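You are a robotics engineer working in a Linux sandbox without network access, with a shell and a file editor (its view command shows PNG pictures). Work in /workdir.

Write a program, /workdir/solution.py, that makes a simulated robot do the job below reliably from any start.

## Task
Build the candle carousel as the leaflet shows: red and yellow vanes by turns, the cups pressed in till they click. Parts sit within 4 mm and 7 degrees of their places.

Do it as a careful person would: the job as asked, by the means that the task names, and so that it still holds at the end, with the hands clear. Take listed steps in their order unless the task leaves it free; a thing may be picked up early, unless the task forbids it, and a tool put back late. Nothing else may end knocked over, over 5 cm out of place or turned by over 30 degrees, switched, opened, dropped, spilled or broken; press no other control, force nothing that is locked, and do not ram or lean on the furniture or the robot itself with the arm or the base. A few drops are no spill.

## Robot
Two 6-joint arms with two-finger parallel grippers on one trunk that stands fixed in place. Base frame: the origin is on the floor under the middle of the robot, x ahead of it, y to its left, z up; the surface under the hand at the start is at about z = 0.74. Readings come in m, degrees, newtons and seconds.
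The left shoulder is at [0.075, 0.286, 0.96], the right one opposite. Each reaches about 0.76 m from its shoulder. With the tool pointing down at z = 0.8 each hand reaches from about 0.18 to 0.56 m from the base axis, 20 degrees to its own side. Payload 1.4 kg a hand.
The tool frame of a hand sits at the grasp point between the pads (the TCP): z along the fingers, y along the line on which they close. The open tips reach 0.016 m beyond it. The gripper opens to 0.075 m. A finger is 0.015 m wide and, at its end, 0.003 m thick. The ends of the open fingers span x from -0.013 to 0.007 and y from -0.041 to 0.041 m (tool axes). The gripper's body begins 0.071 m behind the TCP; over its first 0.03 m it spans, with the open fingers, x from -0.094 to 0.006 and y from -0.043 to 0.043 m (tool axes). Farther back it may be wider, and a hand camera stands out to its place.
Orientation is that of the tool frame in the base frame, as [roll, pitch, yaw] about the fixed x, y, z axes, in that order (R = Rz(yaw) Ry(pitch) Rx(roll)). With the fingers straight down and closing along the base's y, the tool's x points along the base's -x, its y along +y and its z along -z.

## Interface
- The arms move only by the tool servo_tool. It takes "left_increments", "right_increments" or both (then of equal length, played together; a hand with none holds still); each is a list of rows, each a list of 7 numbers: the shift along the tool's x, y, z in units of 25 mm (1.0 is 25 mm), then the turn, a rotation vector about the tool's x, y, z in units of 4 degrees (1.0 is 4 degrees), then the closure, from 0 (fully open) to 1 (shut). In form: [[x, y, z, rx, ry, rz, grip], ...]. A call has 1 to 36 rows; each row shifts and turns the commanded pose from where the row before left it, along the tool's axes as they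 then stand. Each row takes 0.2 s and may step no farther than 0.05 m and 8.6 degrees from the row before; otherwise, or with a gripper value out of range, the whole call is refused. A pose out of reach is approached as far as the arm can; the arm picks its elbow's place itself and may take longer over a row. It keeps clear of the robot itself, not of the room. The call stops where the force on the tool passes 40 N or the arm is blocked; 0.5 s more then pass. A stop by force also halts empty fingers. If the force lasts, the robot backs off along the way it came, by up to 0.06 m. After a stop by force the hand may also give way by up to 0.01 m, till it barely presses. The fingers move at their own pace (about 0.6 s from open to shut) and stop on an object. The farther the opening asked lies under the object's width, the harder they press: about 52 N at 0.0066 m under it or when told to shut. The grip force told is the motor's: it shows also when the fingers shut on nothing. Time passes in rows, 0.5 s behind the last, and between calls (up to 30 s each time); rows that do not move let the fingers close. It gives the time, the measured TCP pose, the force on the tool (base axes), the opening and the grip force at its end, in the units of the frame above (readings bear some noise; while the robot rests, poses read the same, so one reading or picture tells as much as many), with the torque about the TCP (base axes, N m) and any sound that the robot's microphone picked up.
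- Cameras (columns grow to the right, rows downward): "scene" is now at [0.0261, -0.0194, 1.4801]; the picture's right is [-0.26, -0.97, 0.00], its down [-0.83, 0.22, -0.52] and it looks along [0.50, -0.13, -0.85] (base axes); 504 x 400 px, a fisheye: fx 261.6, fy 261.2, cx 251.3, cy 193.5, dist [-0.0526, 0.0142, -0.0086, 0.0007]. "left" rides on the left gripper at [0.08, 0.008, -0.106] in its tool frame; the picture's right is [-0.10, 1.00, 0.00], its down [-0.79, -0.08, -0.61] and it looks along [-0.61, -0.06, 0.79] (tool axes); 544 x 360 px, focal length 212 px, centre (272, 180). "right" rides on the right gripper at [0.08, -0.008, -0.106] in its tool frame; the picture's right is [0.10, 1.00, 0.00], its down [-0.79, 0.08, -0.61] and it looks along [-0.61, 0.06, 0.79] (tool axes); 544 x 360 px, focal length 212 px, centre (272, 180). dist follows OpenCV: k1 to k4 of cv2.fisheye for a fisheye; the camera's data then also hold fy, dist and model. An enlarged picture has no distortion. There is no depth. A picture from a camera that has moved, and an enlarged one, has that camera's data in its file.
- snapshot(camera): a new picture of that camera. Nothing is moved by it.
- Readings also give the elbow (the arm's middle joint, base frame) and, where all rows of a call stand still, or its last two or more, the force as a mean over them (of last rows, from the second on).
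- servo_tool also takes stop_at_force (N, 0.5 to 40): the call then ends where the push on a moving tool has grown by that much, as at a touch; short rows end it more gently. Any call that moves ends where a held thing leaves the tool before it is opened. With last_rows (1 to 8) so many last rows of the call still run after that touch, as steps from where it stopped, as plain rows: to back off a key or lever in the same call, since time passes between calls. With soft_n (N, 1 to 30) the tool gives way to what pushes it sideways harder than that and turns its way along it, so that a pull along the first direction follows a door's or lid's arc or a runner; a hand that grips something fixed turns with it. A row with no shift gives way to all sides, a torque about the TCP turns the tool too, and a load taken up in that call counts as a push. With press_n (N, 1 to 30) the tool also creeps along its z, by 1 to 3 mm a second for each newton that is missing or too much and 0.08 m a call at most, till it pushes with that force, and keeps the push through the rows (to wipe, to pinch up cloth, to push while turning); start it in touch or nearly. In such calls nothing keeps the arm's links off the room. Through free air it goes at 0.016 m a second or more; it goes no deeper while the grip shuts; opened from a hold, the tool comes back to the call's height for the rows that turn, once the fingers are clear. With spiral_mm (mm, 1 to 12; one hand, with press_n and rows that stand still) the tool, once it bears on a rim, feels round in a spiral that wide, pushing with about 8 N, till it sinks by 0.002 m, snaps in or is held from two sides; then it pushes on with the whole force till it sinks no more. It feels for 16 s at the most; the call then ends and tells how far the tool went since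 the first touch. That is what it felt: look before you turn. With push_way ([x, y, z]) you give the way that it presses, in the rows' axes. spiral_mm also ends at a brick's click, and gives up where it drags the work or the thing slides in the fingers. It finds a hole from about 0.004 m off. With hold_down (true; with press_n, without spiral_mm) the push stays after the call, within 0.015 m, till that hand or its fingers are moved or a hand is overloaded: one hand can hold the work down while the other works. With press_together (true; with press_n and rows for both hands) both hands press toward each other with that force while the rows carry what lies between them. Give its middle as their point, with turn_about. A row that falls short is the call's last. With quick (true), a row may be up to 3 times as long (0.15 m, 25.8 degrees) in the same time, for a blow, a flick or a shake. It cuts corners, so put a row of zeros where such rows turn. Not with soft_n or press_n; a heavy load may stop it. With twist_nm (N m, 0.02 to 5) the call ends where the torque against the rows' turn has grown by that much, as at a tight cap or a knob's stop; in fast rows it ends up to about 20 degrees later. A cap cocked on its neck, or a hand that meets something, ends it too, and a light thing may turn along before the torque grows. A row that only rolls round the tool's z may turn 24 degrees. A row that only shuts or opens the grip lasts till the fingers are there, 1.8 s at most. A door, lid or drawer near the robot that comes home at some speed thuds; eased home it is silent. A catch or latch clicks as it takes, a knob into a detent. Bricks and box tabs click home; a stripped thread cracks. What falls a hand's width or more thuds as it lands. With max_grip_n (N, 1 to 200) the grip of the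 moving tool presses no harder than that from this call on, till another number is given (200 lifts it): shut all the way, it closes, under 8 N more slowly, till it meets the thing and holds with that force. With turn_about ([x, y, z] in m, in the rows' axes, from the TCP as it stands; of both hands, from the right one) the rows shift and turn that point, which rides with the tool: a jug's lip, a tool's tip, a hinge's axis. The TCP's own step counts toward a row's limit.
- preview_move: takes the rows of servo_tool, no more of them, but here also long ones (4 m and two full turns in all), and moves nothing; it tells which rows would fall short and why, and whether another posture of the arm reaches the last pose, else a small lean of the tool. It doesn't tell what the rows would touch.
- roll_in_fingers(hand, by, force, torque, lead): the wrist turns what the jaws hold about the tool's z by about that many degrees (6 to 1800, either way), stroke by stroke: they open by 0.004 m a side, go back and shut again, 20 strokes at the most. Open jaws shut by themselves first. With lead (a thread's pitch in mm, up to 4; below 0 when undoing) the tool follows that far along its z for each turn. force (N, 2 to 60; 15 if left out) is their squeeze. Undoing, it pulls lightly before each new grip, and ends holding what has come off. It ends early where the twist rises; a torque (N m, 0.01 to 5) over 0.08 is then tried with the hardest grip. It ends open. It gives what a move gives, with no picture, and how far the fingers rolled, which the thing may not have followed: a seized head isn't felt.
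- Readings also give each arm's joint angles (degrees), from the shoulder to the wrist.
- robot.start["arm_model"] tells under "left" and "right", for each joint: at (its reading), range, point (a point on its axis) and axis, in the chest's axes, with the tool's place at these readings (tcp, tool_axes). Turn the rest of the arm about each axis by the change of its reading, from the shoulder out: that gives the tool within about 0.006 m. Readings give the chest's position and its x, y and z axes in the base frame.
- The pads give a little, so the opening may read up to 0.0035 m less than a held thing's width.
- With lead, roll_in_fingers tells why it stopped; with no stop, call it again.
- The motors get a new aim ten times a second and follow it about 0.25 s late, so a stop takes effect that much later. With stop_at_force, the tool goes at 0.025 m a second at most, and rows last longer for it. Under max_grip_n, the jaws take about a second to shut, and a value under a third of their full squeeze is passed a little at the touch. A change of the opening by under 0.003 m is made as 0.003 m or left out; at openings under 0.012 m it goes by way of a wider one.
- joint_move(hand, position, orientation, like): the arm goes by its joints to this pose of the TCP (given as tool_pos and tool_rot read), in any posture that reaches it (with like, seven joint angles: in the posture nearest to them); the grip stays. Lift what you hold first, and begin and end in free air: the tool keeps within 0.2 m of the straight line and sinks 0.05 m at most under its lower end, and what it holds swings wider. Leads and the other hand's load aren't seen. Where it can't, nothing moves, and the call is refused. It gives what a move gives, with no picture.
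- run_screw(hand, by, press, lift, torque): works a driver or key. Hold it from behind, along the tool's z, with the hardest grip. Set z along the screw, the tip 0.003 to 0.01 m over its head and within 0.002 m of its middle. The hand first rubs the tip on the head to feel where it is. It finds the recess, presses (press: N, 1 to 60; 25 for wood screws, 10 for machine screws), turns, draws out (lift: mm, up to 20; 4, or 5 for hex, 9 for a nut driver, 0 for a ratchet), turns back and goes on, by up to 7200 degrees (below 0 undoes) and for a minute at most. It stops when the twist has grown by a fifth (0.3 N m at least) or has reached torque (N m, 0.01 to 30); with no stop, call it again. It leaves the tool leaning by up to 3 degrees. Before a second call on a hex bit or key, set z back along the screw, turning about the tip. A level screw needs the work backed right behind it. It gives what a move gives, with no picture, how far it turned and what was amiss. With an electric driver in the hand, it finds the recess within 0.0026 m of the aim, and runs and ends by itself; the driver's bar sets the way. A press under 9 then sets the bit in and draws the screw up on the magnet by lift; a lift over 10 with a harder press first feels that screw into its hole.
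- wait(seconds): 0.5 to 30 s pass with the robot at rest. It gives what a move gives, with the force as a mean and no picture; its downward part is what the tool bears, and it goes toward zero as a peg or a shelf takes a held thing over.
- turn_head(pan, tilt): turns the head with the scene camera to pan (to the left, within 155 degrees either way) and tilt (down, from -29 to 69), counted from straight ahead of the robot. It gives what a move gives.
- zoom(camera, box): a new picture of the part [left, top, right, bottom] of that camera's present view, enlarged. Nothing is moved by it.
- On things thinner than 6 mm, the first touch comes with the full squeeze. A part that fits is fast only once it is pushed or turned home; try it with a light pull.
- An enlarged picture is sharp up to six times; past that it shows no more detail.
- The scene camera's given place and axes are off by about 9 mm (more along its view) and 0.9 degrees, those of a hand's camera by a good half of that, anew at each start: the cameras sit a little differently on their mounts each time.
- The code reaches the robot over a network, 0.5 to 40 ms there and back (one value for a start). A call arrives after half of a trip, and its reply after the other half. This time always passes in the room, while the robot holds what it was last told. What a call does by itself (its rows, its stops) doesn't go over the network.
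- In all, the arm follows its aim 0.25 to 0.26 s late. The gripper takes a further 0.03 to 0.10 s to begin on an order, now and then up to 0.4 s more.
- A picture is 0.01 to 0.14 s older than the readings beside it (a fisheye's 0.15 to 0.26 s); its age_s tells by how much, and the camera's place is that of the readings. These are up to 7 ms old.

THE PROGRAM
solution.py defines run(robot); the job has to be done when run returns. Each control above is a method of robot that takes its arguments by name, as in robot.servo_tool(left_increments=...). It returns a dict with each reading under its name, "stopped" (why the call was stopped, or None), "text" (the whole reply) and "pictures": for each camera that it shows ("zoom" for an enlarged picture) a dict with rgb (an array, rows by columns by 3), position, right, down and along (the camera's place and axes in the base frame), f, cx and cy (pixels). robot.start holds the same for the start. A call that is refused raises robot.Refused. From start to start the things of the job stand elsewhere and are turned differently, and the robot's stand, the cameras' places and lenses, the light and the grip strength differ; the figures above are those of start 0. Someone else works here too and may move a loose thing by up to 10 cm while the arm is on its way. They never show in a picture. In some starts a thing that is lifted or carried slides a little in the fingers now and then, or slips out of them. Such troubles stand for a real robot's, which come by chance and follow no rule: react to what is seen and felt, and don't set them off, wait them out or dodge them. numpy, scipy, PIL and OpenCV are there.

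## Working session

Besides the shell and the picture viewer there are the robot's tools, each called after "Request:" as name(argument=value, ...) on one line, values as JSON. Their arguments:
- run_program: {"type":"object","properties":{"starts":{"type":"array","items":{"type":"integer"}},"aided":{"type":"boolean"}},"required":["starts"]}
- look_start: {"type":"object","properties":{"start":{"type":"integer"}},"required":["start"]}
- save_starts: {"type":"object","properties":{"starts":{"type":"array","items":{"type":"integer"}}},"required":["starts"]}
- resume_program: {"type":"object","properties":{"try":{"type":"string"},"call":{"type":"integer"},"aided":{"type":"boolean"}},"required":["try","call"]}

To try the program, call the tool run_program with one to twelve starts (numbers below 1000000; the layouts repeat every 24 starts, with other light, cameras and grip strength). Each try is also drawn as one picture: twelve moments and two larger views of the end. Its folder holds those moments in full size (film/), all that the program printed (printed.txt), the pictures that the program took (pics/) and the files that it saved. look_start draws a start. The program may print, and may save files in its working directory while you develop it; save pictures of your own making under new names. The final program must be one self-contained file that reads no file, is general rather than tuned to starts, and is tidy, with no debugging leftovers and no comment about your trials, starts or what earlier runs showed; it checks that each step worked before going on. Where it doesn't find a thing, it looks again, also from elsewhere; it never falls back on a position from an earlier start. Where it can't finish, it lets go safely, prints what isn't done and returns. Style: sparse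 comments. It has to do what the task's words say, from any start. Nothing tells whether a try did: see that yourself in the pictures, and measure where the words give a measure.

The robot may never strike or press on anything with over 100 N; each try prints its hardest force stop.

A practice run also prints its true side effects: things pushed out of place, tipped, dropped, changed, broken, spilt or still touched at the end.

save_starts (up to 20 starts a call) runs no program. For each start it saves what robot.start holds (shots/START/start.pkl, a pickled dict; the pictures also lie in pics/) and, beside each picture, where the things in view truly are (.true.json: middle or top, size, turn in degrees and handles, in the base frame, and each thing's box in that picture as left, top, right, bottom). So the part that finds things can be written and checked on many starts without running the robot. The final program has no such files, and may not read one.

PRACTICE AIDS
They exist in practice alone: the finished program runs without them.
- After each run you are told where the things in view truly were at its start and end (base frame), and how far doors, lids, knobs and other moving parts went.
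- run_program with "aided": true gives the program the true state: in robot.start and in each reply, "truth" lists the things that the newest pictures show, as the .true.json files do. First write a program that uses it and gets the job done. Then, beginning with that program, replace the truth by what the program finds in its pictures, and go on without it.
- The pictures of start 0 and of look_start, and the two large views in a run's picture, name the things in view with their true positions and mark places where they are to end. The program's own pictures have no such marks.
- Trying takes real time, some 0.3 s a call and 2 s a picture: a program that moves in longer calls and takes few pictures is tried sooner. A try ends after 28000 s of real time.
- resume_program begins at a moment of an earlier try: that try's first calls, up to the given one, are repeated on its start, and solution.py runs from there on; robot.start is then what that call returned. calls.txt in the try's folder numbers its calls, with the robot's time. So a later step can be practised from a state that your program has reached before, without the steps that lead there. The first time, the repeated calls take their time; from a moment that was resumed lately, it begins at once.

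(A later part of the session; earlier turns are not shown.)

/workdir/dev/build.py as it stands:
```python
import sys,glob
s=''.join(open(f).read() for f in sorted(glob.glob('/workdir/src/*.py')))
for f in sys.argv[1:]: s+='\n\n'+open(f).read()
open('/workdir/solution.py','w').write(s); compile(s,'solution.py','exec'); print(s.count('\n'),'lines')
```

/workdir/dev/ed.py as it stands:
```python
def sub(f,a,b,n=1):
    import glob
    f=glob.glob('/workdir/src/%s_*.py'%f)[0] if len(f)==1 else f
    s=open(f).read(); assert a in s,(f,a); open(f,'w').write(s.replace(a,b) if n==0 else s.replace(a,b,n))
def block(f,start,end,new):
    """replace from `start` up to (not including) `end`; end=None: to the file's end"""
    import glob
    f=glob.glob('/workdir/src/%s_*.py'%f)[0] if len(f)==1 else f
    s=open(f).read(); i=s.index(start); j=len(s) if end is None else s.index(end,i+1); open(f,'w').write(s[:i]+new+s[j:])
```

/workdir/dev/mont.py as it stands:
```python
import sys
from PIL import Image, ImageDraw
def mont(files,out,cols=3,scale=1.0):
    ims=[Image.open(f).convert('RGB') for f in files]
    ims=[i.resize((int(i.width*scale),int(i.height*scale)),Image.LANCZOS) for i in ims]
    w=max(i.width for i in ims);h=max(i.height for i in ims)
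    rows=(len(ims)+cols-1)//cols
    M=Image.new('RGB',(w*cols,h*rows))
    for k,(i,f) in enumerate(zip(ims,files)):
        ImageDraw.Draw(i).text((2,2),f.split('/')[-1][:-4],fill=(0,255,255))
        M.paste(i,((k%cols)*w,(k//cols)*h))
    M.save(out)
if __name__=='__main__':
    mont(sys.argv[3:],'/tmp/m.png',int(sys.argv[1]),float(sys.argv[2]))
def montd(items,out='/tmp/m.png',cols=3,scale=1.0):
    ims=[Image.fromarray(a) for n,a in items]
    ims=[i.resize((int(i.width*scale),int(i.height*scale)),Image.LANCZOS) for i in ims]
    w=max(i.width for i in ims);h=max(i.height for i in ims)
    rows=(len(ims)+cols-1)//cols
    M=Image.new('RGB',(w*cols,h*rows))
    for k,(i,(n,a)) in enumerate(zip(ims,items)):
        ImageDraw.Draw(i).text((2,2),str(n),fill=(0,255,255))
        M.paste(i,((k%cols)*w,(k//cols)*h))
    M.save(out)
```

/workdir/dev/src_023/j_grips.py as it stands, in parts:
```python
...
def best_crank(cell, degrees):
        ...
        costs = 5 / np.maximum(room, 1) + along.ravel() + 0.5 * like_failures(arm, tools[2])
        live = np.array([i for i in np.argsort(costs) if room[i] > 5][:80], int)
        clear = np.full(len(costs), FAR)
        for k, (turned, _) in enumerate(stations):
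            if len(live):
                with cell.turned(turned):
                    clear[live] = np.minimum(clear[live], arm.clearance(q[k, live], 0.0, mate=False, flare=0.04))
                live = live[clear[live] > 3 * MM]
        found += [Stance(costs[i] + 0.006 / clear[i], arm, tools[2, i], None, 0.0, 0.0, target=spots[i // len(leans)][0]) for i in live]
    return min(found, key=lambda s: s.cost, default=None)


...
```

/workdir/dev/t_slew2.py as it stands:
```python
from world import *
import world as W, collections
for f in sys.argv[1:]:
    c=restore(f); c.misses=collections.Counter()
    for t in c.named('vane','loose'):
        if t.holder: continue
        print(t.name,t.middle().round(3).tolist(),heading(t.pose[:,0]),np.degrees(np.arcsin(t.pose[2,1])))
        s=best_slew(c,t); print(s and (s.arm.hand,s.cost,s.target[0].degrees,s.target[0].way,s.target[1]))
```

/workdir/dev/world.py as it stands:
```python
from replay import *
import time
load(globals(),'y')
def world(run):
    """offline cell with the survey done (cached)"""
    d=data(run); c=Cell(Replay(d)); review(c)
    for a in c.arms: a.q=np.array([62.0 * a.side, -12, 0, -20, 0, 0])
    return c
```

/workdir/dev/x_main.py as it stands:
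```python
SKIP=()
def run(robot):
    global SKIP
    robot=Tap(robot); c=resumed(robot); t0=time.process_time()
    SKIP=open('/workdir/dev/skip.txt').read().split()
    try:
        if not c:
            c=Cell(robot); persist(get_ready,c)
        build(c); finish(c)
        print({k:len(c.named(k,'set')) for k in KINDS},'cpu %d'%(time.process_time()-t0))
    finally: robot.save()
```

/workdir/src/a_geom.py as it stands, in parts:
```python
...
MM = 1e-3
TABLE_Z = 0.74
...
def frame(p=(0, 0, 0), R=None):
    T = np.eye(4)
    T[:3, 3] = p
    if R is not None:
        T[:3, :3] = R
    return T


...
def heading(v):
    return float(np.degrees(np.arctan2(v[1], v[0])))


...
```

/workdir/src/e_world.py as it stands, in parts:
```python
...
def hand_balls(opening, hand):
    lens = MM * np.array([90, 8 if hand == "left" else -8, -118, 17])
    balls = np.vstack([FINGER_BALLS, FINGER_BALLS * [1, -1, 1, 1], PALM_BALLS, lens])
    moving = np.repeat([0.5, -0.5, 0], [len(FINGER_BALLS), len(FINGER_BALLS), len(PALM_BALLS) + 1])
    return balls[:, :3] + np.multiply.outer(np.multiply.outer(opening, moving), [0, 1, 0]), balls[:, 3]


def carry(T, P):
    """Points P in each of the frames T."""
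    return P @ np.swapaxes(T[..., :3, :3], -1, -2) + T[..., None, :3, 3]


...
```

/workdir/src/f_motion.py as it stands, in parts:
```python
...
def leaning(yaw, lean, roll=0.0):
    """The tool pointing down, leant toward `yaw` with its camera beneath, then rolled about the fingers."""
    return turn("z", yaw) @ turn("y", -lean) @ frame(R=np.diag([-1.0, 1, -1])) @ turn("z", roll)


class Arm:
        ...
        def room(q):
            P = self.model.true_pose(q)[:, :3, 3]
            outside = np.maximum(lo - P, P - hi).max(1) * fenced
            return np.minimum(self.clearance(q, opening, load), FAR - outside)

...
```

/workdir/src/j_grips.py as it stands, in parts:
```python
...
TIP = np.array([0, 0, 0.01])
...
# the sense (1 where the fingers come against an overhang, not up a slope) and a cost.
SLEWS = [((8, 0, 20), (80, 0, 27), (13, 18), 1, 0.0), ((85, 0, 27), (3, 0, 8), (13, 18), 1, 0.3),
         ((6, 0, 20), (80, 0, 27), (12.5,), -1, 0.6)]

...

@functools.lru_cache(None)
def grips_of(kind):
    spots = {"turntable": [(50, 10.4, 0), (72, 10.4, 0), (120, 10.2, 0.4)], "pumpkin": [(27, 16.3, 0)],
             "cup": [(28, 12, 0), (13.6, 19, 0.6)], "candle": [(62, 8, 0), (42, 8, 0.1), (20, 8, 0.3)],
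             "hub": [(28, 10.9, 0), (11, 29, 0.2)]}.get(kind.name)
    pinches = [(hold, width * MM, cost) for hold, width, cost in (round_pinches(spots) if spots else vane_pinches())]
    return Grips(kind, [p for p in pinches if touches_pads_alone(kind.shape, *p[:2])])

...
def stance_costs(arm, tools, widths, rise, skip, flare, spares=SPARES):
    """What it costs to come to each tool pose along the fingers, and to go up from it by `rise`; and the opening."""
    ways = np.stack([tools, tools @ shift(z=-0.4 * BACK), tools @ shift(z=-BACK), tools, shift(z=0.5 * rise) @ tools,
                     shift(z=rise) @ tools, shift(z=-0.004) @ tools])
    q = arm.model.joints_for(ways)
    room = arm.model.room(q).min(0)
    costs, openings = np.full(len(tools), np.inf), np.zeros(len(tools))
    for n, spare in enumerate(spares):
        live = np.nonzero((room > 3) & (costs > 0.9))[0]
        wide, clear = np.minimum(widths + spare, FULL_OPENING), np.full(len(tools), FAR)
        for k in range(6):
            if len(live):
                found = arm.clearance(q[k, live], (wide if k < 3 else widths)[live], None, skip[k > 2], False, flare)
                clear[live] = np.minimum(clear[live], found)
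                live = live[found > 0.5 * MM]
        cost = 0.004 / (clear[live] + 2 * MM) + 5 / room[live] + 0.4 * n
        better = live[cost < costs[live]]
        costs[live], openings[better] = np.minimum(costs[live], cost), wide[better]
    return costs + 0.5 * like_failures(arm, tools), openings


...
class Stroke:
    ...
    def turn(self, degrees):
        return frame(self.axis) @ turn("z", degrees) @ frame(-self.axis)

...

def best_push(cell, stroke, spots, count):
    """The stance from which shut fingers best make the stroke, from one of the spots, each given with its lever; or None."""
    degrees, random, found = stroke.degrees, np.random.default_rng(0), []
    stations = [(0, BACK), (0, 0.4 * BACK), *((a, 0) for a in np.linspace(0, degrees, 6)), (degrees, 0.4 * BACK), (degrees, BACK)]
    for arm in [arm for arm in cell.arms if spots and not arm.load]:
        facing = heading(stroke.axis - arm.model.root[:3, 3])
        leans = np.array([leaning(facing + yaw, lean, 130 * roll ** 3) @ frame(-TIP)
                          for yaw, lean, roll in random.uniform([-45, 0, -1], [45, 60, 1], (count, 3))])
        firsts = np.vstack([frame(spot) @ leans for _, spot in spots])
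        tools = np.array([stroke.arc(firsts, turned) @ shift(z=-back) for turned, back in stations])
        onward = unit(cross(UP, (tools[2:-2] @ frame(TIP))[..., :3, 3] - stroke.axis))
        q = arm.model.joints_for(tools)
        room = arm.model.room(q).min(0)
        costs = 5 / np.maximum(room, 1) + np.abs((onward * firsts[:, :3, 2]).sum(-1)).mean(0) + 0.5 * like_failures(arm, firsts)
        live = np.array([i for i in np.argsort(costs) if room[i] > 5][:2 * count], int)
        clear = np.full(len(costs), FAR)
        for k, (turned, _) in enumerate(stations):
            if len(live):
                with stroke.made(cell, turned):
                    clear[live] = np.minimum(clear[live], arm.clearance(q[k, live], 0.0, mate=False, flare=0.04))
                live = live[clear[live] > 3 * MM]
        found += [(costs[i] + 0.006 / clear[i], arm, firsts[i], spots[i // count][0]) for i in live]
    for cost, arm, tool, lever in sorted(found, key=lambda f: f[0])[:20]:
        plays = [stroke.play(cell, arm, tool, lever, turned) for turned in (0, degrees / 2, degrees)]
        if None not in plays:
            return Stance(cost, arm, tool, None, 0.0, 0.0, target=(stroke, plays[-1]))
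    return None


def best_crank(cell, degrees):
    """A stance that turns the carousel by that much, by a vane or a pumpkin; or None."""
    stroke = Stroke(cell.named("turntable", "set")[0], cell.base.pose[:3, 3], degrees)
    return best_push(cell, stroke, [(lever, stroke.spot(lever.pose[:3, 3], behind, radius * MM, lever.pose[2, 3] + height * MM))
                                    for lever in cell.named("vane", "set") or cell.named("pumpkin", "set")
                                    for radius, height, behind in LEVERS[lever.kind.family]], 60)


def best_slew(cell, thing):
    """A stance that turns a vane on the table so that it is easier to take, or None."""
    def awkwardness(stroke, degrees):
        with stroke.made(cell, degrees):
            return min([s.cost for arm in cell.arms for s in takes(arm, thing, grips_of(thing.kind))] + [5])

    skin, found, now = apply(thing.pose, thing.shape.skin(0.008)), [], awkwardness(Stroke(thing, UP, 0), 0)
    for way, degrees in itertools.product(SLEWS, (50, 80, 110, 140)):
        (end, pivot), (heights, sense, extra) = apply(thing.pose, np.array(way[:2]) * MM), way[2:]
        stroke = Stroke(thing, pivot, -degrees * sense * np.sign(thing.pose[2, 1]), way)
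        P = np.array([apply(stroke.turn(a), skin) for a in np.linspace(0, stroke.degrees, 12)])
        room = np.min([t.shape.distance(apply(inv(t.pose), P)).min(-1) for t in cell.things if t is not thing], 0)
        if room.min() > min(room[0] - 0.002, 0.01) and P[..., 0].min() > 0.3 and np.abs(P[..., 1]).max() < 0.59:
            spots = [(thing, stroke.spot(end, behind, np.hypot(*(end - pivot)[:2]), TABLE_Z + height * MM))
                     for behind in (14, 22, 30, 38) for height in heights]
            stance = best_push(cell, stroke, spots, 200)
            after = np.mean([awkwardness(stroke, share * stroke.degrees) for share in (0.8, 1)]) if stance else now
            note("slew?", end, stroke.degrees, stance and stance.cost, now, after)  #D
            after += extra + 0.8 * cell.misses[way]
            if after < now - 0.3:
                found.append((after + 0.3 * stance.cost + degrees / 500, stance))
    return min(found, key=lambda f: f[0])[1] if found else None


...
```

```bash
cd /workdir/dev; cat > e_tmp.py <<'EOF'
from ed import *
sub('j','(13, 18), 1, 0.0), ((85, 0, 27), (3, 0, 8), (13, 18), 1, 0.3),','(10, 14, 18), 1, 0.0), ((85, 0, 27), (3, 0, 8), (10, 14), 1, 0.3),')
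sub('j','(12.5,), -1, 0.6)]','(9, 12.5), -1, 0.6)]')
sub('j','def best_push(cell, stroke, spots, count):','def best_push(cell, stroke, spots, leans):')
sub('j','''    """The stance from which shut fingers best make the stroke, from one of the spots, each given with its lever; or None."""
    degrees, random, found = stroke.degrees, np.random.default_rng(0), []
''','''    """The stance from which shut fingers best make the stroke, or None; each spot to begin at is given with its lever."""
    degrees, found = stroke.degrees, []
''')
sub('j','''        facing = heading(stroke.axis - arm.model.root[:3, 3])
        leans = np.array([leaning(facing + yaw, lean, 130 * roll ** 3) @ frame(-TIP)
                          for yaw, lean, roll in random.uniform([-45, 0, -1], [45, 60, 1], (count, 3))])
        firsts = np.vstack([frame(spot) @ leans for _, spot in spots])
''','''        facing, (balls, radii) = turn("z", heading(stroke.axis - arm.model.root[:3, 3])), hand_balls(0.0, arm.hand)
        firsts = np.vstack([frame(spot) @ facing @ leans @ frame(-TIP) for _, spot in spots])
''')
sub('j','''        room = arm.model.room(q).min(0)
        costs = 5 / np.maximum(room, 1) + np.abs((onward''','''        room = np.where((carry(firsts, balls)[..., 2] - radii).min(1) > TABLE_Z + 3 * MM, arm.model.room(q).min(0), 0)
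        costs = 5 / np.maximum(room, 1) + np.abs((onward''')
sub('j','[:2 * count], int)','[:2 * len(leans)], int)')
sub('j','spots[i // count][0]) for i in live]','spots[i // len(leans)][0]) for i in live]')
sub('j','def best_crank(cell, degrees):','''@functools.lru_cache(None)
def some_leans(count, steepest, rolls_rarity):
    return np.array([leaning(yaw, lean, 130 * roll ** rolls_rarity)
                     for yaw, lean, roll in np.random.default_rng(0).uniform([-45, 0, -1], [45, steepest, 1], (count, 3))])


def best_crank(cell, degrees):''')
sub('j','LEVERS[lever.kind.family]], 60)','LEVERS[lever.kind.family]], some_leans(60, 60, 3))')
sub('j','best_push(cell, stroke, spots, 200)','best_push(cell, stroke, spots, some_leans(700, 68, 1))')
EOF
python3 e_tmp.py; sed -i 's/print(s and (s.arm.hand,s.cost,s.target\[0\].degrees,s.target\[0\].way,s.target\[1\]))/print(s and (s.arm.hand,s.cost,s.target[0].degrees,s.target[0].way,s.target[1],angle(s.tool[:3,2],-UP),s.tool[2,:2],apply(s.tool,TIP)[2]*1000))/' t_slew2.py; time OMP_NUM_THREADS=1 python3 t_slew2.py ../runs/023_start8/ck0902.pkl
```

```text
yellow vane [0.701, -0.149, 0.747] 102.95812763253308 40.8526980411211
  slew? [0.71 -0.19 0.76] -50.00 2.19 2.40 3.47
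  slew? [0.71 -0.19 0.76] -80.00 2.14 2.40 1.16
  slew? [0.71 -0.19 0.76] -110.00 None 2.40 2.40
  slew? [0.71 -0.19 0.76] -140.00 None 2.40 2.40
  slew? [0.70 -0.12 0.75] -50.00 1.75 2.40 5.00
  slew? [0.70 -0.12 0.75] -80.00 None 2.40 2.40
  slew? [0.70 -0.12 0.75] -110.00 None 2.40 2.40
  slew? [0.70 -0.12 0.75] -140.00 None 2.40 2.40
  slew? [0.71 -0.19 0.76] 50.00 1.77 2.40 5.00
  slew? [0.71 -0.19 0.76] 80.00 2.25 2.40 5.00
  slew? [0.71 -0.19 0.76] 110.00 None 2.40 2.40
  slew? [0.71 -0.19 0.76] 140.00 None 2.40 2.40
('right', np.float64(2.138160621549518), np.float64(-80.0), ((8, 0, 20), (80, 0, 27), (10, 14, 18), 1, 0.0), np.float64(-17.0), 48.59406049262425, array([-0.0, -0.7]), np.float64(758.0))
real	0m9.204s
user	0m8.758s
sys	0m0.369s
```

```bash
cd /workdir/dev; for s in 7 11; do (OMP_NUM_THREADS=1 timeout 570 python3 -u t_fake.py 013_start$s > /tmp/f$s.txt 2>&1 &); done; sleep 240; tail -12 /tmp/f7.txt; tail -12 /tmp/f11.txt
```

```text
  ROUTE red vane 2.36 loose left 1.20 [72.1 -2.5 28.7]  left 1.16 160 lean 63.46 60.01
  CRANK 160 80 11 right 0.91 [0.42 0.06 0.97] 40.24
  ROUTE red vane 2.20 loose left 1.20 [72.1 -2.5 28.7]  left 1.00 80 lean 63.46 60.01
  CRANK 80 80 16 right 0.91 [0.47 -0.05 0.96] 55.41
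  ROUTE red vane 1.75 loose left 1.19 [71.6 -2.4 28.6]  left 0.57 0 lean 64.51 61.51
  ROUTE yellow vane 1.33 loose right 0.64 [72.1 -2.5 28.7]  right 0.69 0 lean 60.06 60.01
  ROUTE yellow vane 2.93 loose left 1.23 [6.9 -0.0 32.4]  left 1.69 -60 lean 38.94 40.00
  CRANK -60 -60 -14 left 0.73 [0.44 0.10 0.97] 49.96
  ROUTE yellow vane 2.46 loose left 1.23 [6.9 -0.0 32.4]  left 1.22 0 lean 38.94 40.00
  SLEW [0.71 -0.25 0.75] 70.03 right 1.12 -110.00 -25.00 2.20
  ROUTE yellow vane 2.85 loose right 0.81 [0.2 0.0 34.3] meet left 0.88 0 lean 41.32 90.00
013_start7 {'turntable': 1, 'pumpkin': 3, 'cup': 3, 'candle': 3, 'hub': 1, 'red vane': 3, 'yellow vane': 3} 542 calls 1038.9 s; cpu 131.74581837654114
  ROUTE red vane 3.03 loose left 1.30 [6.9 0.0 32.4]  left 1.74 -100 lean 38.94 40.00
  CRANK -100 -80 -13 left 0.82 [0.44 -0.03 0.97] 26.57
  ROUTE red vane 2.53 loose left 1.30 [6.9 0.0 32.4]  left 1.23 0 lean 38.94 40.00
  ROUTE yellow vane 1.62 loose right 0.77 [89.6 -2.4 28.6]  right 0.85 0 lean 61.19 61.51
  ROUTE yellow vane 2.98 loose left 1.28 [6.9 0.0 32.4]  left 1.70 -80 lean 38.88 40.00
  CRANK -80 -80 -14 right 0.81 [0.50 -0.06 0.97] 34.29
  ROUTE yellow vane 2.47 loose left 1.28 [6.9 0.0 32.4]  left 1.19 0 lean 38.88 40.00
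  SLEW [0.69 -0.34 0.75] 120.60 right 1.20 -140.00 -21.00 3.56
  ROUTE yellow vane 2.96 loose right 0.82 [-1.5 0.0 33.5] meet left 0.92 60 lean 43.73 70.96
  CRANK 60 60 16 left 0.72 [0.45 0.11 0.97] 25.36
  ROUTE yellow vane 2.60 loose right 0.82 [-1.5 0.0 33.5] meet left 0.45 0 lean 43.73 70.96
013_start11 {'turntable': 1, 'pumpkin': 3, 'cup': 3, 'candle': 3, 'hub': 1, 'red vane': 3, 'yellow vane': 3} 548 calls 1044.0999999999997 s; cpu 167.30543065071106
```

```bash
cd /workdir; df -h . | tail -1; du -sh runs/023_start3 runs; cat dev/skip.txt; python3 dev/build.py dev/rec.py dev/x_main.py; rm -rf dev/src_026; cp -r src dev/src_026
```

```text
/dev/vda        252G  5.0G   77G   7% /
437M	runs/023_start3
3.2G	runs

2893 lines
```

Request:
run_program(starts=[12,13,14,15,16,17,18,19])

```text
start 12: the program ran to its end; ended at 1523 s after 998 calls; force stops 0; side effects: none; picture: runs/026_start12/film.png
truly, at the start (base frame, m): carousel base middle [0.455, 0.027, 0.789], turned -72.0 degrees; carousel turntable middle [0.385, -0.31, 0.836], turned -112.0 degrees; peg pumpkin middle [0.447, -0.182, 0.765], turned -142.0 degrees; slim candle middle [0.458, 0.401, 0.787], turned -89.0 degrees; peg pumpkin middle [0.54, -0.48, 0.765], turned 4.0 degrees; slim candle middle [0.46, 0.326, 0.787], turned -89.0 degrees; peg pumpkin middle [0.768, -0.237, 0.765], turned 65.0 degrees; slim candle middle [0.461, 0.251, 0.787], turned -89.0 degrees; fan hub middle [0.372, -0.181, 0.764], turned -97.0 degrees; red leaf vane middle [0.566, 0.504, 0.747], turned 23.0 degrees; yellow leaf vane middle [0.568, 0.253, 0.767], turned 2.0 degrees; red leaf vane middle [0.566, 0.328, 0.767], turned 2.0 degrees; yellow leaf vane middle [0.619, -0.175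, 0.766], turned 0.0 degrees; red leaf vane middle [0.619, -0.25, 0.766], turned 0.0 degrees; yellow leaf vane middle [0.745, -0.345, 0.747], turned -42.0 degrees; candle cup middle [0.346, 0.507, 0.757], turned -170.0 degrees
truly, at the end (base frame, m): carousel base middle [0.455, 0.027, 0.789], turned -72.0 degrees; carousel turntable middle [0.455, 0.027, 0.862], turned -91.0 degrees; peg pumpkin middle [0.435, 0.063, 0.793], turned -123.0 degrees; slim candle middle [0.475, 0.121, 0.808], turned -104.0 degrees; peg pumpkin middle [0.434, -0.007, 0.793], turned 133.0 degrees; slim candle middle [0.363, -0.002, 0.808], turned -129.0 degrees; peg pumpkin middle [0.768, -0.237, 0.765], turned 65.0 degrees; slim candle middle [0.525, -0.038, 0.808], turned -11.0 degrees; fan hub middle [0.455, 0.028, 0.965], turned -54.0 degrees; red leaf vane middle [0.425, -0.04, 0.963], turned -114.0 degrees; yellow leaf vane middle [0.498, -0.032, 0.963], turned -54.0 degrees; red leaf vane middle [0.412, 0.088, 0.963], turned 126.0 degrees; yellow leaf vane middle [0.485, 0.095, 0.963], turned 66.0 degrees; red leaf vane middle [0.529, 0.036, 0.963], turned 6.0 degrees; yellow leaf vane middle [0.381, 0.02, 0.963], turned -174.0 degrees; candle cup middle [0.475, 0.121, 0.766], turned -1.0 degrees
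the pumpkin isn't where it was
there is no way to bring the pumpkin to its place
there is no way to bring the pumpkin to its place
there is no way to bring the pumpkin to its place
there is no way to bring the pumpkin to its place
{'turntable': 1, 'pumpkin': 2, 'cup': 3, 'candle': 3, 'hub': 1, 'red vane': 3, 'yellow vane': 3} cpu 255

start 13: the program ran to its end; ended at 1574 s after 1031 calls; force stops 0; side effects: none; picture: runs/026_start13/film.png
truly, at the start (base frame, m): carousel base middle [0.488, -0.006, 0.789], turned -105.0 degrees; carousel turntable middle [0.359, -0.365, 0.836], turned 26.0 degrees; peg pumpkin middle [0.36, -0.493, 0.765], turned -71.0 degrees; slim candle middle [0.452, 0.355, 0.787], turned -90.0 degrees; peg pumpkin middle [0.443, -0.269, 0.754], turned -165.0 degrees; slim candle middle [0.452, 0.28, 0.787], turned -90.0 degrees; peg pumpkin middle [0.528, -0.526, 0.765], turned -99.0 degrees; slim candle middle [0.452, 0.205, 0.787], turned -90.0 degrees; fan hub middle [0.369, -0.216, 0.764], turned -77.0 degrees; red leaf vane middle [0.579, 0.466, 0.747], turned -20.0 degrees; yellow leaf vane middle [0.558, 0.205, 0.767], turned 0.0 degrees; red leaf vane middle [0.558, 0.28, 0.767], turned 0.0 degrees; yellow leaf vane middle [0.608, -0.23, 0.766], turned -2.0 degrees; red leaf vane middle [0.605, -0.305, 0.766], turned -2.0 degrees; candle cup middle [0.383, 0.439, 0.757], turned 149.0 degrees; candle cup middle [0.326, 0.348, 0.757], turned -21.0 degrees
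truly, at the end (base frame, m): carousel base middle [0.488, -0.006, 0.789], turned -105.0 degrees; carousel turntable middle [0.489, -0.006, 0.862], turned 97.0 degrees; peg pumpkin middle [0.505, 0.031, 0.793], turned -82.0 degrees; slim candle middle [0.557, 0.061, 0.808], turned -75.0 degrees; peg pumpkin middle [0.514, -0.039, 0.793], turned -178.0 degrees; slim candle middle [0.512, -0.099, 0.808], turned -51.0 degrees; peg pumpkin middle [0.448, -0.012, 0.793], turned -40.0 degrees; slim candle middle [0.396, 0.019, 0.808], turned 149.0 degrees; fan hub middle [0.488, -0.006, 0.965], turned -179.0 degrees; red leaf vane middle [0.524, 0.058, 0.963], turned 61.0 degrees; yellow leaf vane middle [0.562, -0.005, 0.963], turned 1.0 degrees; red leaf vane middle [0.526, -0.07, 0.963], turned -59.0 degrees; yellow leaf vane middle [0.452, -0.071, 0.963], turned -119.0 degrees; red leaf vane middle [0.414, -0.007, 0.963], turned -179.0 degrees; yellow leaf vane middle [0.451, 0.057, 0.963], turned 120.0 degrees; candle cup middle [0.396, 0.019, 0.766], turned -25.0 degrees
{'turntable': 1, 'pumpkin': 3, 'cup': 3, 'candle': 3, 'hub': 1, 'red vane': 3, 'yellow vane': 3} cpu 229

start 14: the program ran to its end; ended at 1723 s after 1123 calls; force stops 0; side effects: cr rack b was pushed out of place; picture: runs/026_start14/film.png
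truly, at the start (base frame, m): carousel base middle [0.469, 0.059, 0.789], turned -100.0 degrees; carousel turntable middle [0.563, -0.458, 0.836], turned 179.0 degrees; peg pumpkin middle [0.28, -0.152, 0.765], turned 34.0 degrees; slim candle middle [0.402, 0.405, 0.787], turned -90.0 degrees; peg pumpkin middle [0.372, -0.119, 0.765], turned 153.0 degrees; slim candle middle [0.402, 0.33, 0.787], turned -90.0 degrees; peg pumpkin middle [0.275, -0.381, 0.765], turned -75.0 degrees; slim candle middle [0.402, 0.255, 0.787], turned -90.0 degrees; fan hub middle [0.341, -0.302, 0.764], turned -88.0 degrees; red leaf vane middle [0.522, 0.493, 0.747], turned -46.0 degrees; yellow leaf vane middle [0.508, 0.255, 0.767], turned 0.0 degrees; red leaf vane middle [0.508, 0.33, 0.767], turned 0.0 degrees; yellow leaf vane middle [0.727, -0.066, 0.747], turned -2.0 degrees; red leaf vane middle [0.569, -0.25, 0.766], turned 0.0 degrees; yellow leaf vane middle [0.569, -0.325, 0.766], turned 0.0 degrees; candle cup middle [0.272, 0.427, 0.757], turned 127.0 degrees
truly, at the end (base frame, m): carousel base middle [0.512, 0.111, 0.789], turned -108.0 degrees; carousel turntable middle [0.512, 0.111, 0.862], turned -90.0 degrees; peg pumpkin middle [0.492, 0.146, 0.793], turned 92.0 degrees; slim candle middle [0.583, 0.176, 0.808], turned -82.0 degrees; peg pumpkin middle [0.492, 0.075, 0.793], turned 136.0 degrees; slim candle middle [0.532, 0.017, 0.808], turned -158.0 degrees; peg pumpkin middle [0.553, 0.11, 0.793], turned 139.0 degrees; slim candle middle [0.42, 0.14, 0.808], turned 130.0 degrees; fan hub middle [0.512, 0.111, 0.965], turned -3.0 degrees; red leaf vane middle [0.545, 0.045, 0.963], turned -63.0 degrees; yellow leaf vane middle [0.586, 0.107, 0.963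], turned -3.0 degrees; red leaf vane middle [0.552, 0.173, 0.963], turned 57.0 degrees; yellow leaf vane middle [0.472, 0.048, 0.963], turned -123.0 degrees; red leaf vane middle [0.438, 0.115, 0.963], turned 177.0 degrees; yellow leaf vane middle [0.514, 0.085, 0.799], turned -24.0 degrees; candle cup middle [0.42, 0.14, 0.766], turned -73.0 degrees
the left hand was stopped (it met something)
the red vane isn't where it should be in the fingers
the red vane isn't where it should be in the fingers
the red vane isn't in the fingers
there is no way to bring the candle to its place
there is no way to bring the candle to its place
there is no way to bring the candle to its place
there is no way to bring the candle to its place
the left hand was stopped (it met something)
the left hand was stopped (it met something)
there is no way to bring the pumpkin to its place
there is no way to bring the pumpkin to its place
there is no way to bring the pumpkin to its place
there is no way to bring the pumpkin to its place
there is no way to bring the yellow vane to its place
there is no way to bring the yellow vane to its place
there is no way to bring the yellow vane to its place
there is no way to bring the yellow vane to its place
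{'turntable': 1, 'pumpkin': 2, 'cup': 3, 'candle': 2, 'hub': 1, 'red vane': 3, 'yellow vane': 2} cpu 324

start 15: the program ran to its end; ended at 1473 s after 962 calls; force stops 0; side effects: none; picture: runs/026_start15/film.png
truly, at the start (base frame, m): carousel base middle [0.448, 0.07, 0.789], turned -91.0 degrees; carousel turntable middle [0.304, -0.37, 0.836], turned 119.0 degrees; peg pumpkin middle [0.499, -0.466, 0.765], turned -152.0 degrees; slim candle middle [0.357, 0.4, 0.787], turned -89.0 degrees; peg pumpkin middle [0.236, -0.112, 0.765], turned -143.0 degrees; slim candle middle [0.358, 0.325, 0.787], turned -89.0 degrees; peg pumpkin middle [0.49, -0.394, 0.765], turned 37.0 degrees; slim candle middle [0.36, 0.25, 0.787], turned -89.0 degrees; fan hub middle [0.303, -0.225, 0.764], turned -84.0 degrees; red leaf vane middle [0.539, 0.485, 0.747], turned -61.0 degrees; yellow leaf vane middle [0.467, 0.253, 0.767], turned 2.0 degrees; red leaf vane middle [0.465, 0.328, 0.767], turned 2.0 degrees; yellow leaf vane middle [0.55, -0.139, 0.766], turned -2.0 degrees; red leaf vane middle [0.547, -0.214, 0.766], turned -2.0 degrees; yellow leaf vane middle [0.618, -0.364, 0.747], turned -122.0 degrees; candle cup middle [0.263, 0.499, 0.757], turned -144.0 degrees
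truly, at the end (base frame, m): carousel base middle [0.448, 0.07, 0.789], turned -91.0 degrees; carousel turntable middle [0.448, 0.069, 0.862], turned -131.0 degrees; peg pumpkin middle [0.409, 0.056, 0.793], turned -122.0 degrees; slim candle middle [0.352, 0.071, 0.808], turned 101.0 degrees; peg pumpkin middle [0.456, 0.11, 0.793], turned -122.0 degrees; slim candle middle [0.495, -0.014, 0.808], turned -19.0 degrees; peg pumpkin middle [0.479, 0.042, 0.793], turned 112.0 degrees; slim candle middle [0.497, 0.152, 0.808], turned -158.0 degrees; fan hub middle [0.448, 0.069, 0.965], turned 93.0 degrees; red leaf vane middle [0.51, 0.11, 0.963], turned 33.0 degrees; yellow leaf vane middle [0.513, 0.035, 0.963], turned -27.0 degrees; red leaf vane middle [0.451, -0.005, 0.963], turned -87.0 degrees; yellow leaf vane middle [0.385, 0.03, 0.963], turned -148.0 degrees; red leaf vane middle [0.382, 0.104, 0.963], turned 153.0 degrees; yellow leaf vane middle [0.445, 0.143, 0.963], turned 92.0 degrees; candle cup middle [0.497, 0.152, 0.766], turned 46.0 degrees
{'turntable': 1, 'pumpkin': 3, 'cup': 3, 'candle': 3, 'hub': 1, 'red vane': 3, 'yellow vane': 3} cpu 222

start 16: the program ran to its end; ended at 1962 s after 1129 calls; force stops 0; side effects: none; picture: runs/026_start16/film.png
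truly, at the start (base frame, m): carousel base middle [0.453, 0.015, 0.789], turned -85.0 degrees; carousel turntable middle [0.53, -0.461, 0.836], turned -180.0 degrees; peg pumpkin middle [0.255, -0.091, 0.765], turned -133.0 degrees; slim candle middle [0.46, 0.372, 0.787], turned -99.0 degrees; peg pumpkin middle [0.319, -0.202, 0.765], turned -73.0 degrees; slim candle middle [0.449, 0.298, 0.787], turned -99.0 degrees; peg pumpkin middle [0.377, -0.208, 0.765], turned 84.0 degrees; slim candle middle [0.437, 0.224, 0.787], turned -99.0 degrees; fan hub middle [0.307, -0.359, 0.764], turned -177.0 degrees; red leaf vane middle [0.47, 0.535, 0.747], turned -163.0 degrees; yellow leaf vane middle [0.543, 0.207, 0.767], turned -8.0 degrees; red leaf vane middle [0.554, 0.282, 0.767], turned -8.0 degrees; yellow leaf vane middle [0.746, -0.093, 0.747], turned -61.0 degrees; red leaf vane middle [0.586, -0.25, 0.766], turned -3.0 degrees; yellow leaf vane middle [0.582, -0.324, 0.766], turned -3.0 degrees; candle cup middle [0.315, 0.47, 0.757], turned 53.0 degrees
truly, at the end (base frame, m): carousel base middle [0.453, 0.015, 0.789], turned -85.0 degrees; carousel turntable middle [0.453, 0.015, 0.862], turned -43.0 degrees; peg pumpkin middle [0.413, 0.024, 0.793], turned -67.0 degrees; slim candle middle [0.358, 0.007, 0.808], turned -144.0 degrees; peg pumpkin middle [0.481, 0.044, 0.793], turned -85.0 degrees; peg pumpkin middle [0.465, -0.025, 0.793], turned 86.0 degrees; slim candle middle [0.508, -0.064, 0.808], turned -28.0 degrees; fan hub middle [0.454, 0.015, 0.965], turned -43.0 degrees; red leaf vane middle [0.4, 0.065, 0.963], turned 137.0 degrees; yellow leaf vane middle [0.471, 0.087, 0.963], turned 77.0 degrees; red leaf vane middle [0.525,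 0.036, 0.963], turned 17.0 degrees; yellow leaf vane middle [0.403, -0.46, 0.75], turned -35.0 degrees; red leaf vane middle [0.437, -0.058, 0.963], turned -103.0 degrees; yellow leaf vane middle [0.507, -0.036, 0.963], turned -43.0 degrees; candle cup middle [0.508, -0.064, 0.766], turned -9.0 degrees; candle cup middle [0.494, 0.101, 0.766], turned -27.0 degrees
the left arm was stopped on its way (stopped in row 6 (left hand): the held thing left the tool; the commanded pose is now the measured one)
the yellow vane isn't where it should be in the fingers
the yellow vane isn't in the fingers
the yellow vane isn't where it was
the yellow vane isn't where it was
there is no way to bring the yellow vane to its place
there is no way to bring the yellow vane to its place
{'turntable': 1, 'pumpkin': 3, 'cup': 3, 'candle': 3, 'hub': 1, 'red vane': 3, 'yellow vane': 2} cpu 521

start 17: the program ran to its end; ended at 1891 s after 1149 calls; force stops 0; side effects: none; picture: runs/026_start17/film.png
truly, at the start (base frame, m): carousel base middle [0.49, 0.133, 0.789], turned -67.0 degrees; carousel turntable middle [0.365, -0.286, 0.836], turned -161.0 degrees; peg pumpkin middle [0.266, 0.199, 0.765], turned -59.0 degrees; slim candle middle [0.485, 0.531, 0.787], turned -85.0 degrees; peg pumpkin middle [0.296, -0.11, 0.765], turned 61.0 degrees; slim candle middle [0.491, 0.456, 0.787], turned -85.0 degrees; peg pumpkin middle [0.706, -0.316, 0.765], turned -37.0 degrees; slim candle middle [0.497, 0.381, 0.787], turned -85.0 degrees; fan hub middle [0.397, -0.105, 0.764], turned -72.0 degrees; red leaf vane middle [0.591, 0.539, 0.767], turned 5.0 degrees; yellow leaf vane middle [0.603, 0.389, 0.767], turned 5.0 degrees; red leaf vane middle [0.597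, 0.464, 0.767], turned 5.0 degrees; yellow leaf vane middle [0.598, -0.074, 0.766], turned 2.0 degrees; red leaf vane middle [0.6, -0.149, 0.766], turned 2.0 degrees; yellow leaf vane middle [0.602, -0.224, 0.766], turned 2.0 degrees; candle cup middle [0.343, 0.504, 0.757], turned -12.0 degrees
truly, at the end (base frame, m): carousel base middle [0.49, 0.133, 0.789], turned -67.0 degrees; carousel turntable middle [0.49, 0.133, 0.862], turned -143.0 degrees; peg pumpkin middle [0.514, 0.1, 0.793], turned -57.0 degrees; slim candle middle [0.502, 0.228, 0.808], turned -129.0 degrees; peg pumpkin middle [0.45, 0.128, 0.793], turned -178.0 degrees; slim candle middle [0.402, 0.096, 0.808], turned -149.0 degrees; peg pumpkin middle [0.506, 0.171, 0.793], turned -77.0 degrees; slim candle middle [0.566, 0.075, 0.808], turned -20.0 degrees; fan hub middle [0.49, 0.133, 0.965], turned 118.0 degrees; red leaf vane middle [0.564, 0.13, 0.963], turned -2.0 degrees; yellow leaf vane middle [0.525, 0.068, 0.963], turned -62.0 degrees; red leaf vane middle [0.456, 0.198, 0.963], turned 118.0 degrees; yellow leaf vane middle [0.529, 0.196, 0.963], turned 58.0 degrees; red leaf vane middle [0.451, 0.07, 0.963], turned -122.0 degrees; yellow leaf vane middle [0.416, 0.135, 0.963], turned 178.0 degrees; candle cup middle [0.502, 0.228, 0.766], turned -161.0 degrees
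the pumpkin isn't where it was
the pumpkin isn't where it was
the pumpkin isn't where it was
the pumpkin isn't where it was
the pumpkin isn't in the fingers
the left hand was stopped (stopped in row 4 (left hand): the held thing left the tool; the commanded pose is now the measured one)
the left arm was stopped on its way (stopped in row 6 (left hand): the held thing left the tool; the commanded pose is now the measured one)
the yellow vane isn't where it was
{'turntable': 1, 'pumpkin': 3, 'cup': 3, 'candle': 3, 'hub': 1, 'red vane': 3, 'yellow vane': 3} cpu 393

start 18: the program crashed; ended at 1369 s after 896 calls; force stops 1, the hardest at 40 N; side effects: cr rack a tipped; cr vane1 is still touched; picture: runs/026_start18/film.png
truly, at the start (base frame, m): carousel base middle [0.493, -0.029, 0.789], turned -83.0 degrees; carousel turntable middle [0.32, -0.362, 0.836], turned -103.0 degrees; peg pumpkin middle [0.463, -0.482, 0.765], turned 17.0 degrees; slim candle middle [0.414, 0.345, 0.787], turned -97.0 degrees; peg pumpkin middle [0.287, -0.244, 0.765], turned -20.0 degrees; slim candle middle [0.405, 0.27, 0.787], turned -97.0 degrees; peg pumpkin middle [0.287, -0.496, 0.765], turned 33.0 degrees; slim candle middle [0.396, 0.196, 0.787], turned -97.0 degrees; fan hub middle [0.296, -0.156, 0.764], turned -133.0 degrees; red leaf vane middle [0.561, 0.439, 0.747], turned 25.0 degrees; yellow leaf vane middle [0.501, 0.183, 0.767], turned -7.0 degrees; red leaf vane middle [0.511, 0.257, 0.767], turned -7.0 degrees; yellow leaf vane middle [0.746, -0.143, 0.747], turned 54.0 degrees; red leaf vane middle [0.557, -0.308, 0.766], turned 6.0 degrees; yellow leaf vane middle [0.573, -0.462, 0.747], turned 114.0 degrees; candle cup middle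 [0.36, 0.444, 0.757], turned -152.0 degrees
truly, at the end (base frame, m): carousel base middle [0.574, -0.057, 0.789], turned -126.0 degrees; slim candle middle [0.662, -0.018, 0.808], turned 110.0 degrees; fan hub middle [0.576, -0.056, 0.965], turned -83.0 degrees; red leaf vane middle [0.763, -0.005, 0.75], turned 145.0 degrees; yellow leaf vane middle [0.431, -0.354, 0.841], turned -75.0 degrees; red leaf vane middle [0.614, -0.38, 0.75], turned -41.0 degrees; yellow leaf vane middle [0.746, -0.143, 0.747], turned 54.0 degrees; red leaf vane middle [0.867, -0.098, 0.75], turned -100.0 degrees; yellow leaf vane middle [0.573, -0.462, 0.747], turned 114.0 degrees; candle cup middle [0.497, 0.0, 0.766], turned 66.0 degrees; pumpkin rack middle [0.478, -0.316, 0.751], turned -84.0 degrees; candle rack middle [0.506, -0.074, 0.868], turned -157.0 degrees
the hub isn't where it was
the right arm was stopped on its way (stopped in row 12 (right hand): the force on the tool passed its limit at 40 N (the readings are from after the stop); the commanded pose is now the measured one)
Traceback (most recent call last):
  File "solution.py", line 2765, in build
    advance(cell, kinds[0])
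    ~~~~~~~^^^^^^^^^^^^^^^^
  File "solution.py", line 2688, in advance
    crank(cell, route.end.crank)
    ~~~~~^^^^^^^^^^^^^^^^^^^^^^^
  File "solution.py", line 2511, in crank
    go(cell, stance.arm, stance.tool @ shift(z=-BACK))
    ~~^^^^^^^^^^^^^^^^^^^^^^^^^^^^^^^^^^^^^^^^^^^^^^^^
  File "solution.py", line 2406, in go
    cell.park(cell.other(arm))
    ~~~~~~~~~^^^^^^^^^^^^^^^^^
  File "solution.py", line 1332, in park
    arm.travel(goal)
    ~~~~~~~~~~^^^^^^
  File "solution.py", line 1144, in travel
    raise Trouble(f"the {self.hand} arm was stopped on its way ({why})")
<run_path>.Trouble: the right arm was stopped on its way (stopped in row 12 (right hand): the force on the tool passed its limit at 40 N (the readings are from after the stop); the commanded pose is now the measured one)

During handling of the above exception, another exception occurred:

Traceback (most recent call last):
  File "solution.py", line 2891, in run
    build(c); finish(c)
    ~~~~~^^^
  File "solution.py", line 2771, in build
    persist(recover, cell)
    ~~~~~~~^^^^^^^^^^^^^^^
  File "solution.py", line 2743, in persist
    return step(cell)
  File "solution.py", line 2721, in recover
    review(cell)
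    ~~~~~~^^^^^^
  File "solution.py", line 1722, in review
    carousel = follow_carousel(cell, plan)
  File "solution.py", line 1669, in follow_carousel
    raise Trouble("the base isn't in view")
<run_path>.Trouble: the base isn't in view

start 19: the program ran to its end; ended at 2490 s after 1375 calls; force stops 1, the hardest at 40 N; side effects: cr rack b was pushed out of place; picture: runs/026_start19/film.png
truly, at the start (base frame, m): carousel base middle [0.541, -0.013, 0.789], turned -31.0 degrees; carousel turntable middle [0.373, -0.475, 0.836], turned 166.0 degrees; peg pumpkin middle [0.498, -0.528, 0.765], turned 36.0 degrees; slim candle middle [0.472, 0.372, 0.787], turned -89.0 degrees; peg pumpkin middle [0.325, -0.157, 0.765], turned 112.0 degrees; slim candle middle [0.474, 0.297, 0.787], turned -89.0 degrees; peg pumpkin middle [0.37, -0.363, 0.765], turned 66.0 degrees; slim candle middle [0.475, 0.222, 0.787], turned -89.0 degrees; fan hub middle [0.363, -0.233, 0.764], turned 8.0 degrees; red leaf vane middle [0.589, 0.452, 0.747], turned 3.0 degrees; yellow leaf vane middle [0.581, 0.224, 0.767], turned 2.0 degrees; red leaf vane middle [0.58, 0.299, 0.767], turned 2.0 degrees; yellow leaf vane middle [0.619, -0.225, 0.766], turned 0.0 degrees; red leaf vane middle [0.619, -0.3, 0.766], turned 0.0 degrees; yellow leaf vane middle [0.813, -0.342, 0.747], turned -141.0 degrees; candle cup middle [0.355, 0.396, 0.757], turned 77.0 degrees
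truly, at the end (base frame, m): carousel base middle [0.541, -0.012, 0.789], turned -31.0 degrees; carousel turntable middle [0.54, -0.012, 0.862], turned 123.0 degrees; peg pumpkin middle [0.538, 0.029, 0.793], turned 69.0 degrees; slim candle middle [0.492, -0.094, 0.808], turned -100.0 degrees; peg pumpkin middle [0.577, -0.03, 0.793], turned 60.0 degrees; slim candle middle [0.636, -0.013, 0.808], turned 168.0 degrees; peg pumpkin middle [0.506, -0.034, 0.793], turned -83.0 degrees; slim candle middle [0.493, 0.072, 0.808], turned -98.0 degrees; fan hub middle [0.54, -0.012, 0.965], turned -130.0 degrees; red leaf vane middle [0.588, 0.044, 0.963], turned 50.0 degrees; yellow leaf vane middle [0.492, -0.069, 0.963], turned -130.0 degrees; red leaf vane middle [0.565, -0.082, 0.963], turned -70.0 degrees; yellow leaf vane middle [0.371, -0.147, 0.75], turned -139.0 degrees; red leaf vane middle [0.467, 0.001, 0.963], turned 170.0 degrees; yellow leaf vane middle [0.813, -0.342, 0.747], turned -141.0 degrees; candle cup middle [0.637, -0.013, 0.766], turned -27.0 degrees
the pumpkin isn't where it was
the pumpkin isn't where it was
the right hand was stopped (stopped in row 3 (right hand): the force on the tool passed its limit at 40 N (the readings are from after the stop); the commanded pose is now the measured one)
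the right arm was stopped on its way (stopped in row 13 (right hand): the arm was blocked; the commanded pose is now the measured one)
the pumpkin isn't where it was
there is no way to bring the pumpkin to its place
the yellow vane doesn't sit right
there is no way to bring the yellow vane to its place
there is no way to bring the yellow vane to its place
there is no way to bring the yellow vane to its place
there is no way to bring the yellow vane to its place
{'turntable': 1, 'pumpkin': 3, 'cup': 3, 'candle': 3, 'hub': 1, 'red vane': 3, 'yellow vane': 1} cpu 658
```

```bash
cd /workdir/dev; cat lg.sh; cat show.py; grep -v "CHECKPOINT\|carousel\|seated" ../runs/026_start12/log.txt | head -70 | cut -c1-220
```

```text
#!/bin/bash
# lg.sh run from to [pattern]
grep -v "stops so far: [0-9]*$" /workdir/runs/$1*/log.txt | awk -v a=$2 -v b=$3 '$1>=a && $1<=b' | grep "${4:-.}" | sed -E "s/ cam \[.*//; s/^([0-9]+) [0-9]+\/[0-9]+/\1/; s/'//g" | cut -c1-${W:-150}
import sys,glob
sys.path.insert(0,'/workdir/dev')
from mont import mont
run=glob.glob('/workdir/runs/%s*'%sys.argv[1])[0]; cols=int(sys.argv[2]); sc=float(sys.argv[3])
fs=[f for n in sys.argv[4:] for f in sorted(glob.glob('%s/o%04d_%s.jpg'%(run,int(n.split('_')[0]),n.split('_')[1] if '_' in n else '*')))]
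mont(fs,'/tmp/m.png',cols,sc)
7 6/11 flat 0.83 [473.4 37.9 710.2]
7 6/12 flat 0.73 [494.0 337.0 716.1]
7 6/14 flat 0.69 [555.9 -239.1 716.0]
7 6/14 scenery [0.82 0.73 0.77] [-11.6 0.8 25.5 -0.4 -0.4 0.0]
68 98/156 ROUTE turntable 1.32 loose right 0.67 [-1.2 1.0 121.3]  right 0.65 0 lean 50.01 50.00
70 104/161 closer turntable 0.74 [1.3 -2.3 1.6 -0.6 0.4 -0.2]
74 109/166 at grasp [0.02 0.17 -0.04 -0.20 0.19 -0.49]
75 111/167 closed turntable 17.90 20.40 24.10
79 115/173 load 0.66 [-0.8 -0.0 -2.1 0.5 0.3 0.6] 17.90
80 116/174 ROUTE turntable 0.22 held right 0.00 [-0.6 0.8 119.3]  right 0.22 0 lean 49.15 50.26
83 122/181 over True 1.44 84.70 0.57
87 128/189 observe ['base', 'turntable'] [0.00 0.62 0.74 0.77] 0 [-0.2 2.5 0.2 0.1 0.1 2.4] [0.26 0.04 -0.17 0.09 -0.28 -0.04] cam [-1.2 2.0 -0.7 -0.1 -0.0 -0.0]
87 128/189 misfit 3.14 85.06 0.78
93 135/198 over True 0.61 77.72 0.71
95 135/200 observe ['base', 'turntable'] [0.00 0.61 0.75 0.76] 0 [-0.05 0.50 0.07 0.05 0.02 0.65] [0.07 -0.19 -0.18 -0.05 -0.01 0.10] cam [-1.4 2.2 -0.5 -0.0 -0.0 -0.0]
95 135/200 misfit 1.15 77.48 0.77
101 143/210 over False 1.91 72.39 0.30
102 145/211 enter 1.36 72.58 0.09 F [-1.5 -1.0 -0.8]
103 146/214 enter 0.69 66.41 0.25 F [2.2 0.7 -0.8]
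107 152/221 down 2.89 12.38 0.98 F [-0.6 -1.7 2.1]
108 153/222 bear 3 1.21 11.88 0.68 F [1.1 0.3 -0.4]
109 154/224 bear 6 3.28 6.41 0.31 F [0.70 0.70 0.70]
110 155/225 bear 10 5.08 0.43 0.78 F [3.2 2.5 3.3]
113 156/228 observe ['base', 'turntable'] [0.72 0.61 0.81 0.70] 0 [0.8 -1.3 -0.1 -0.5 -0.1 0.7] [0.5 1.4 0.5 0.7 -0.3 0.5] cam [-1.1 1.3 0.1 -0.1 0.0 -0.0]
113 156/228 misfit 0.88 2.99 0.87
119 161/235 observe ['base', 'turntable'] [0.72 0.63 0.79 0.70] 0 [0.5 -0.1 0.0 0.0 -0.0 -1.4] [0.8 -1.0 1.4 0.4 -0.0 -0.0] cam [-0.8 0.6 1.1 -0.0 0.1 0.0]
119 161/235 final 0.98 1.35 0.42 [0.73 0.66] None
126 172/249 ROUTE pumpkin 1.23 loose right 0.47 [-4.4 5.3 32.8]  right 0.76 0 lean 50.16 50.07
128 176/253 closer pumpkin 0.63 [-1.0 -5.0 3.5 -0.1 0.6 1.8]
136 188/263 at grasp [0.01 -0.06 -0.11 0.07 0.53 -0.11]
137 189/265 closed pumpkin 30.20 32.60 22.00
141 193/270 load 0.77 [1.9 -1.1 -3.3 1.6 1.7 -0.2] 30.20
142 195/271 ROUTE pumpkin 0.65 held right 0.00 [-2.4 3.4 32.0]  right 0.65 0 lean 50.00 51.76
144 202/279 over True 0.66 26.64 0.65
148 207/288 observe ['turntable', 'pumpkin'] [0.52 0.67 0.60 0.80] 0 [-1.0 -1.9 1.8 0.1 0.6 -0.4] [0.0 0.6 0.4 2.1 -0.1 -0.5] cam [-0.50 -0.44 0.53 0.14 0.07 -0.09]
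148 207/288 misfit 3.13 24.46 2.27
150 211/292 over True 0.34 16.52 0.24
152 211/295 observe ['turntable', 'pumpkin'] [0.51 0.74 0.58 0.80] 0 [0.31 -0.38 0.29 0.08 0.04 0.12] [-0.07 -0.31 0.07 -0.13 0.13 -0.21] cam [-0.4 -1.6 1.1 0.3 0.1 -0.0]
152 211/295 misfit 0.81 16.33 0.13
156 217/301 over True 0.40 12.50 0.68
157 218/302 enter 0.69 10.61 0.44 F [0.00 0.30 0.50]
158 219/303 enter 0.47 9.53 0.22 F [-0.2 -2.4 3.6]
159 220/305 enter 0.30 9.14 0.22 F [-1.4 -2.6 4.6]
160 224/309 rubbed 2.45 4.12 1.04 F [-0.6 0.8 -1.2]
161 225/311 down 0.47 -0.25 0.22 F [-0.3 -1.4 2.8]
162 226/313 bear 3 0.79 -0.76 0.45 F [-0.7 -0.3 2.4]
164 226/316 observe ['turntable', 'pumpkin'] [0.40 0.72 0.56 0.73] 0 [-0.8 -1.4 -0.4 0.8 -0.3 -0.7] [-0.3 -1.4 0.0 -1.4 0.2 -1.1] cam [-1.0 -3.2 1.6 0.5 0.2 -0.2]
164 226/316 misfit 1.17 0.27 2.61
170 232/323 observe ['turntable', 'pumpkin'] [0.42 0.63 0.53 0.62] 0 [1.3 2.5 0.7 -0.8 -0.1 1.4] [1.6 2.0 1.8 -1.5 -0.0 -1.2] cam [-1.3 -2.2 -1.1 0.4 -0.4 0.1]
170 232/323 final 0.50 0.58 0.75 [0.49 0.59] None
177 244/347 ROUTE pumpkin 1.40 loose left 0.64 [-5.7 1.0 33.9]  left 0.77 0 lean 40.08 40.07
179 260/361 closer pumpkin 0.04 [31.6 -11.7 7.2 34.9 -78.2 -103.2]
179 260/361 TROUBLE the pumpkin isn't where it was
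186 270/382 ROUTE pumpkin 2.92 loose right 1.87 [0.0 7.8 31.5]  right 1.05 0 lean 9.77 60.19
188 280/389 closer pumpkin 0.80 [-1.8 -1.4 3.3 2.6 3.9 1.1]
193 287/394 at grasp [0.35 0.25 -0.14 0.20 0.21 0.26]
194 289/395 closed pumpkin 32.20 32.60 24.10
198 293/400 load 0.81 [0.9 -0.8 0.5 1.0 0.4 -0.9] 32.20
199 294/402 ROUTE pumpkin 0.85 held right 0.00 [0.0 8.1 32.5]  right 0.85 0 lean 14.12 60.62
202 304/413 over True 0.57 24.51 0.51
206 311/423 observe ['turntable', 'pumpkin'] [0.52 0.61 0.58 0.63] 0 [-3.4 0.7 2.4 -0.4 -0.1 -0.3] [1.4 -0.5 0.3 -0.6 -2.4 -0.3] cam [-0.9 1.5 -1.5 -0.5 -0.1 0.0]
206 311/423 misfit 5.37 22.57 2.52
208 314/426 over True 1.11 18.15 0.38
210 314/429 observe ['turntable', 'pumpkin'] [0.53 0.60 0.58 0.61] 0 [-0.12 0.12 0.14 0.03 0.08 0.11] [-0.05 -0.08 0.12 -0.18 -0.03 -0.18] cam [-1.1 1.4 -0.8 -0.4 -0.1 0.0]
210 314/429 misfit 1.22 18.08 0.58
215 321/437 over True 0.64 14.46 0.42
216 322/438 enter 0.74 9.60 0.76 F [0.4 -1.2 -0.2]
217 324/440 enter 1.13 10.00 0.81 F [0.3 -1.6 0.2]
218 325/441 enter 0.19 5.35 0.39 F [0.8 1.5 0.7]
219 326/443 down 1.43 0.70 0.86 F [0.1 -1.6 1.3]
```

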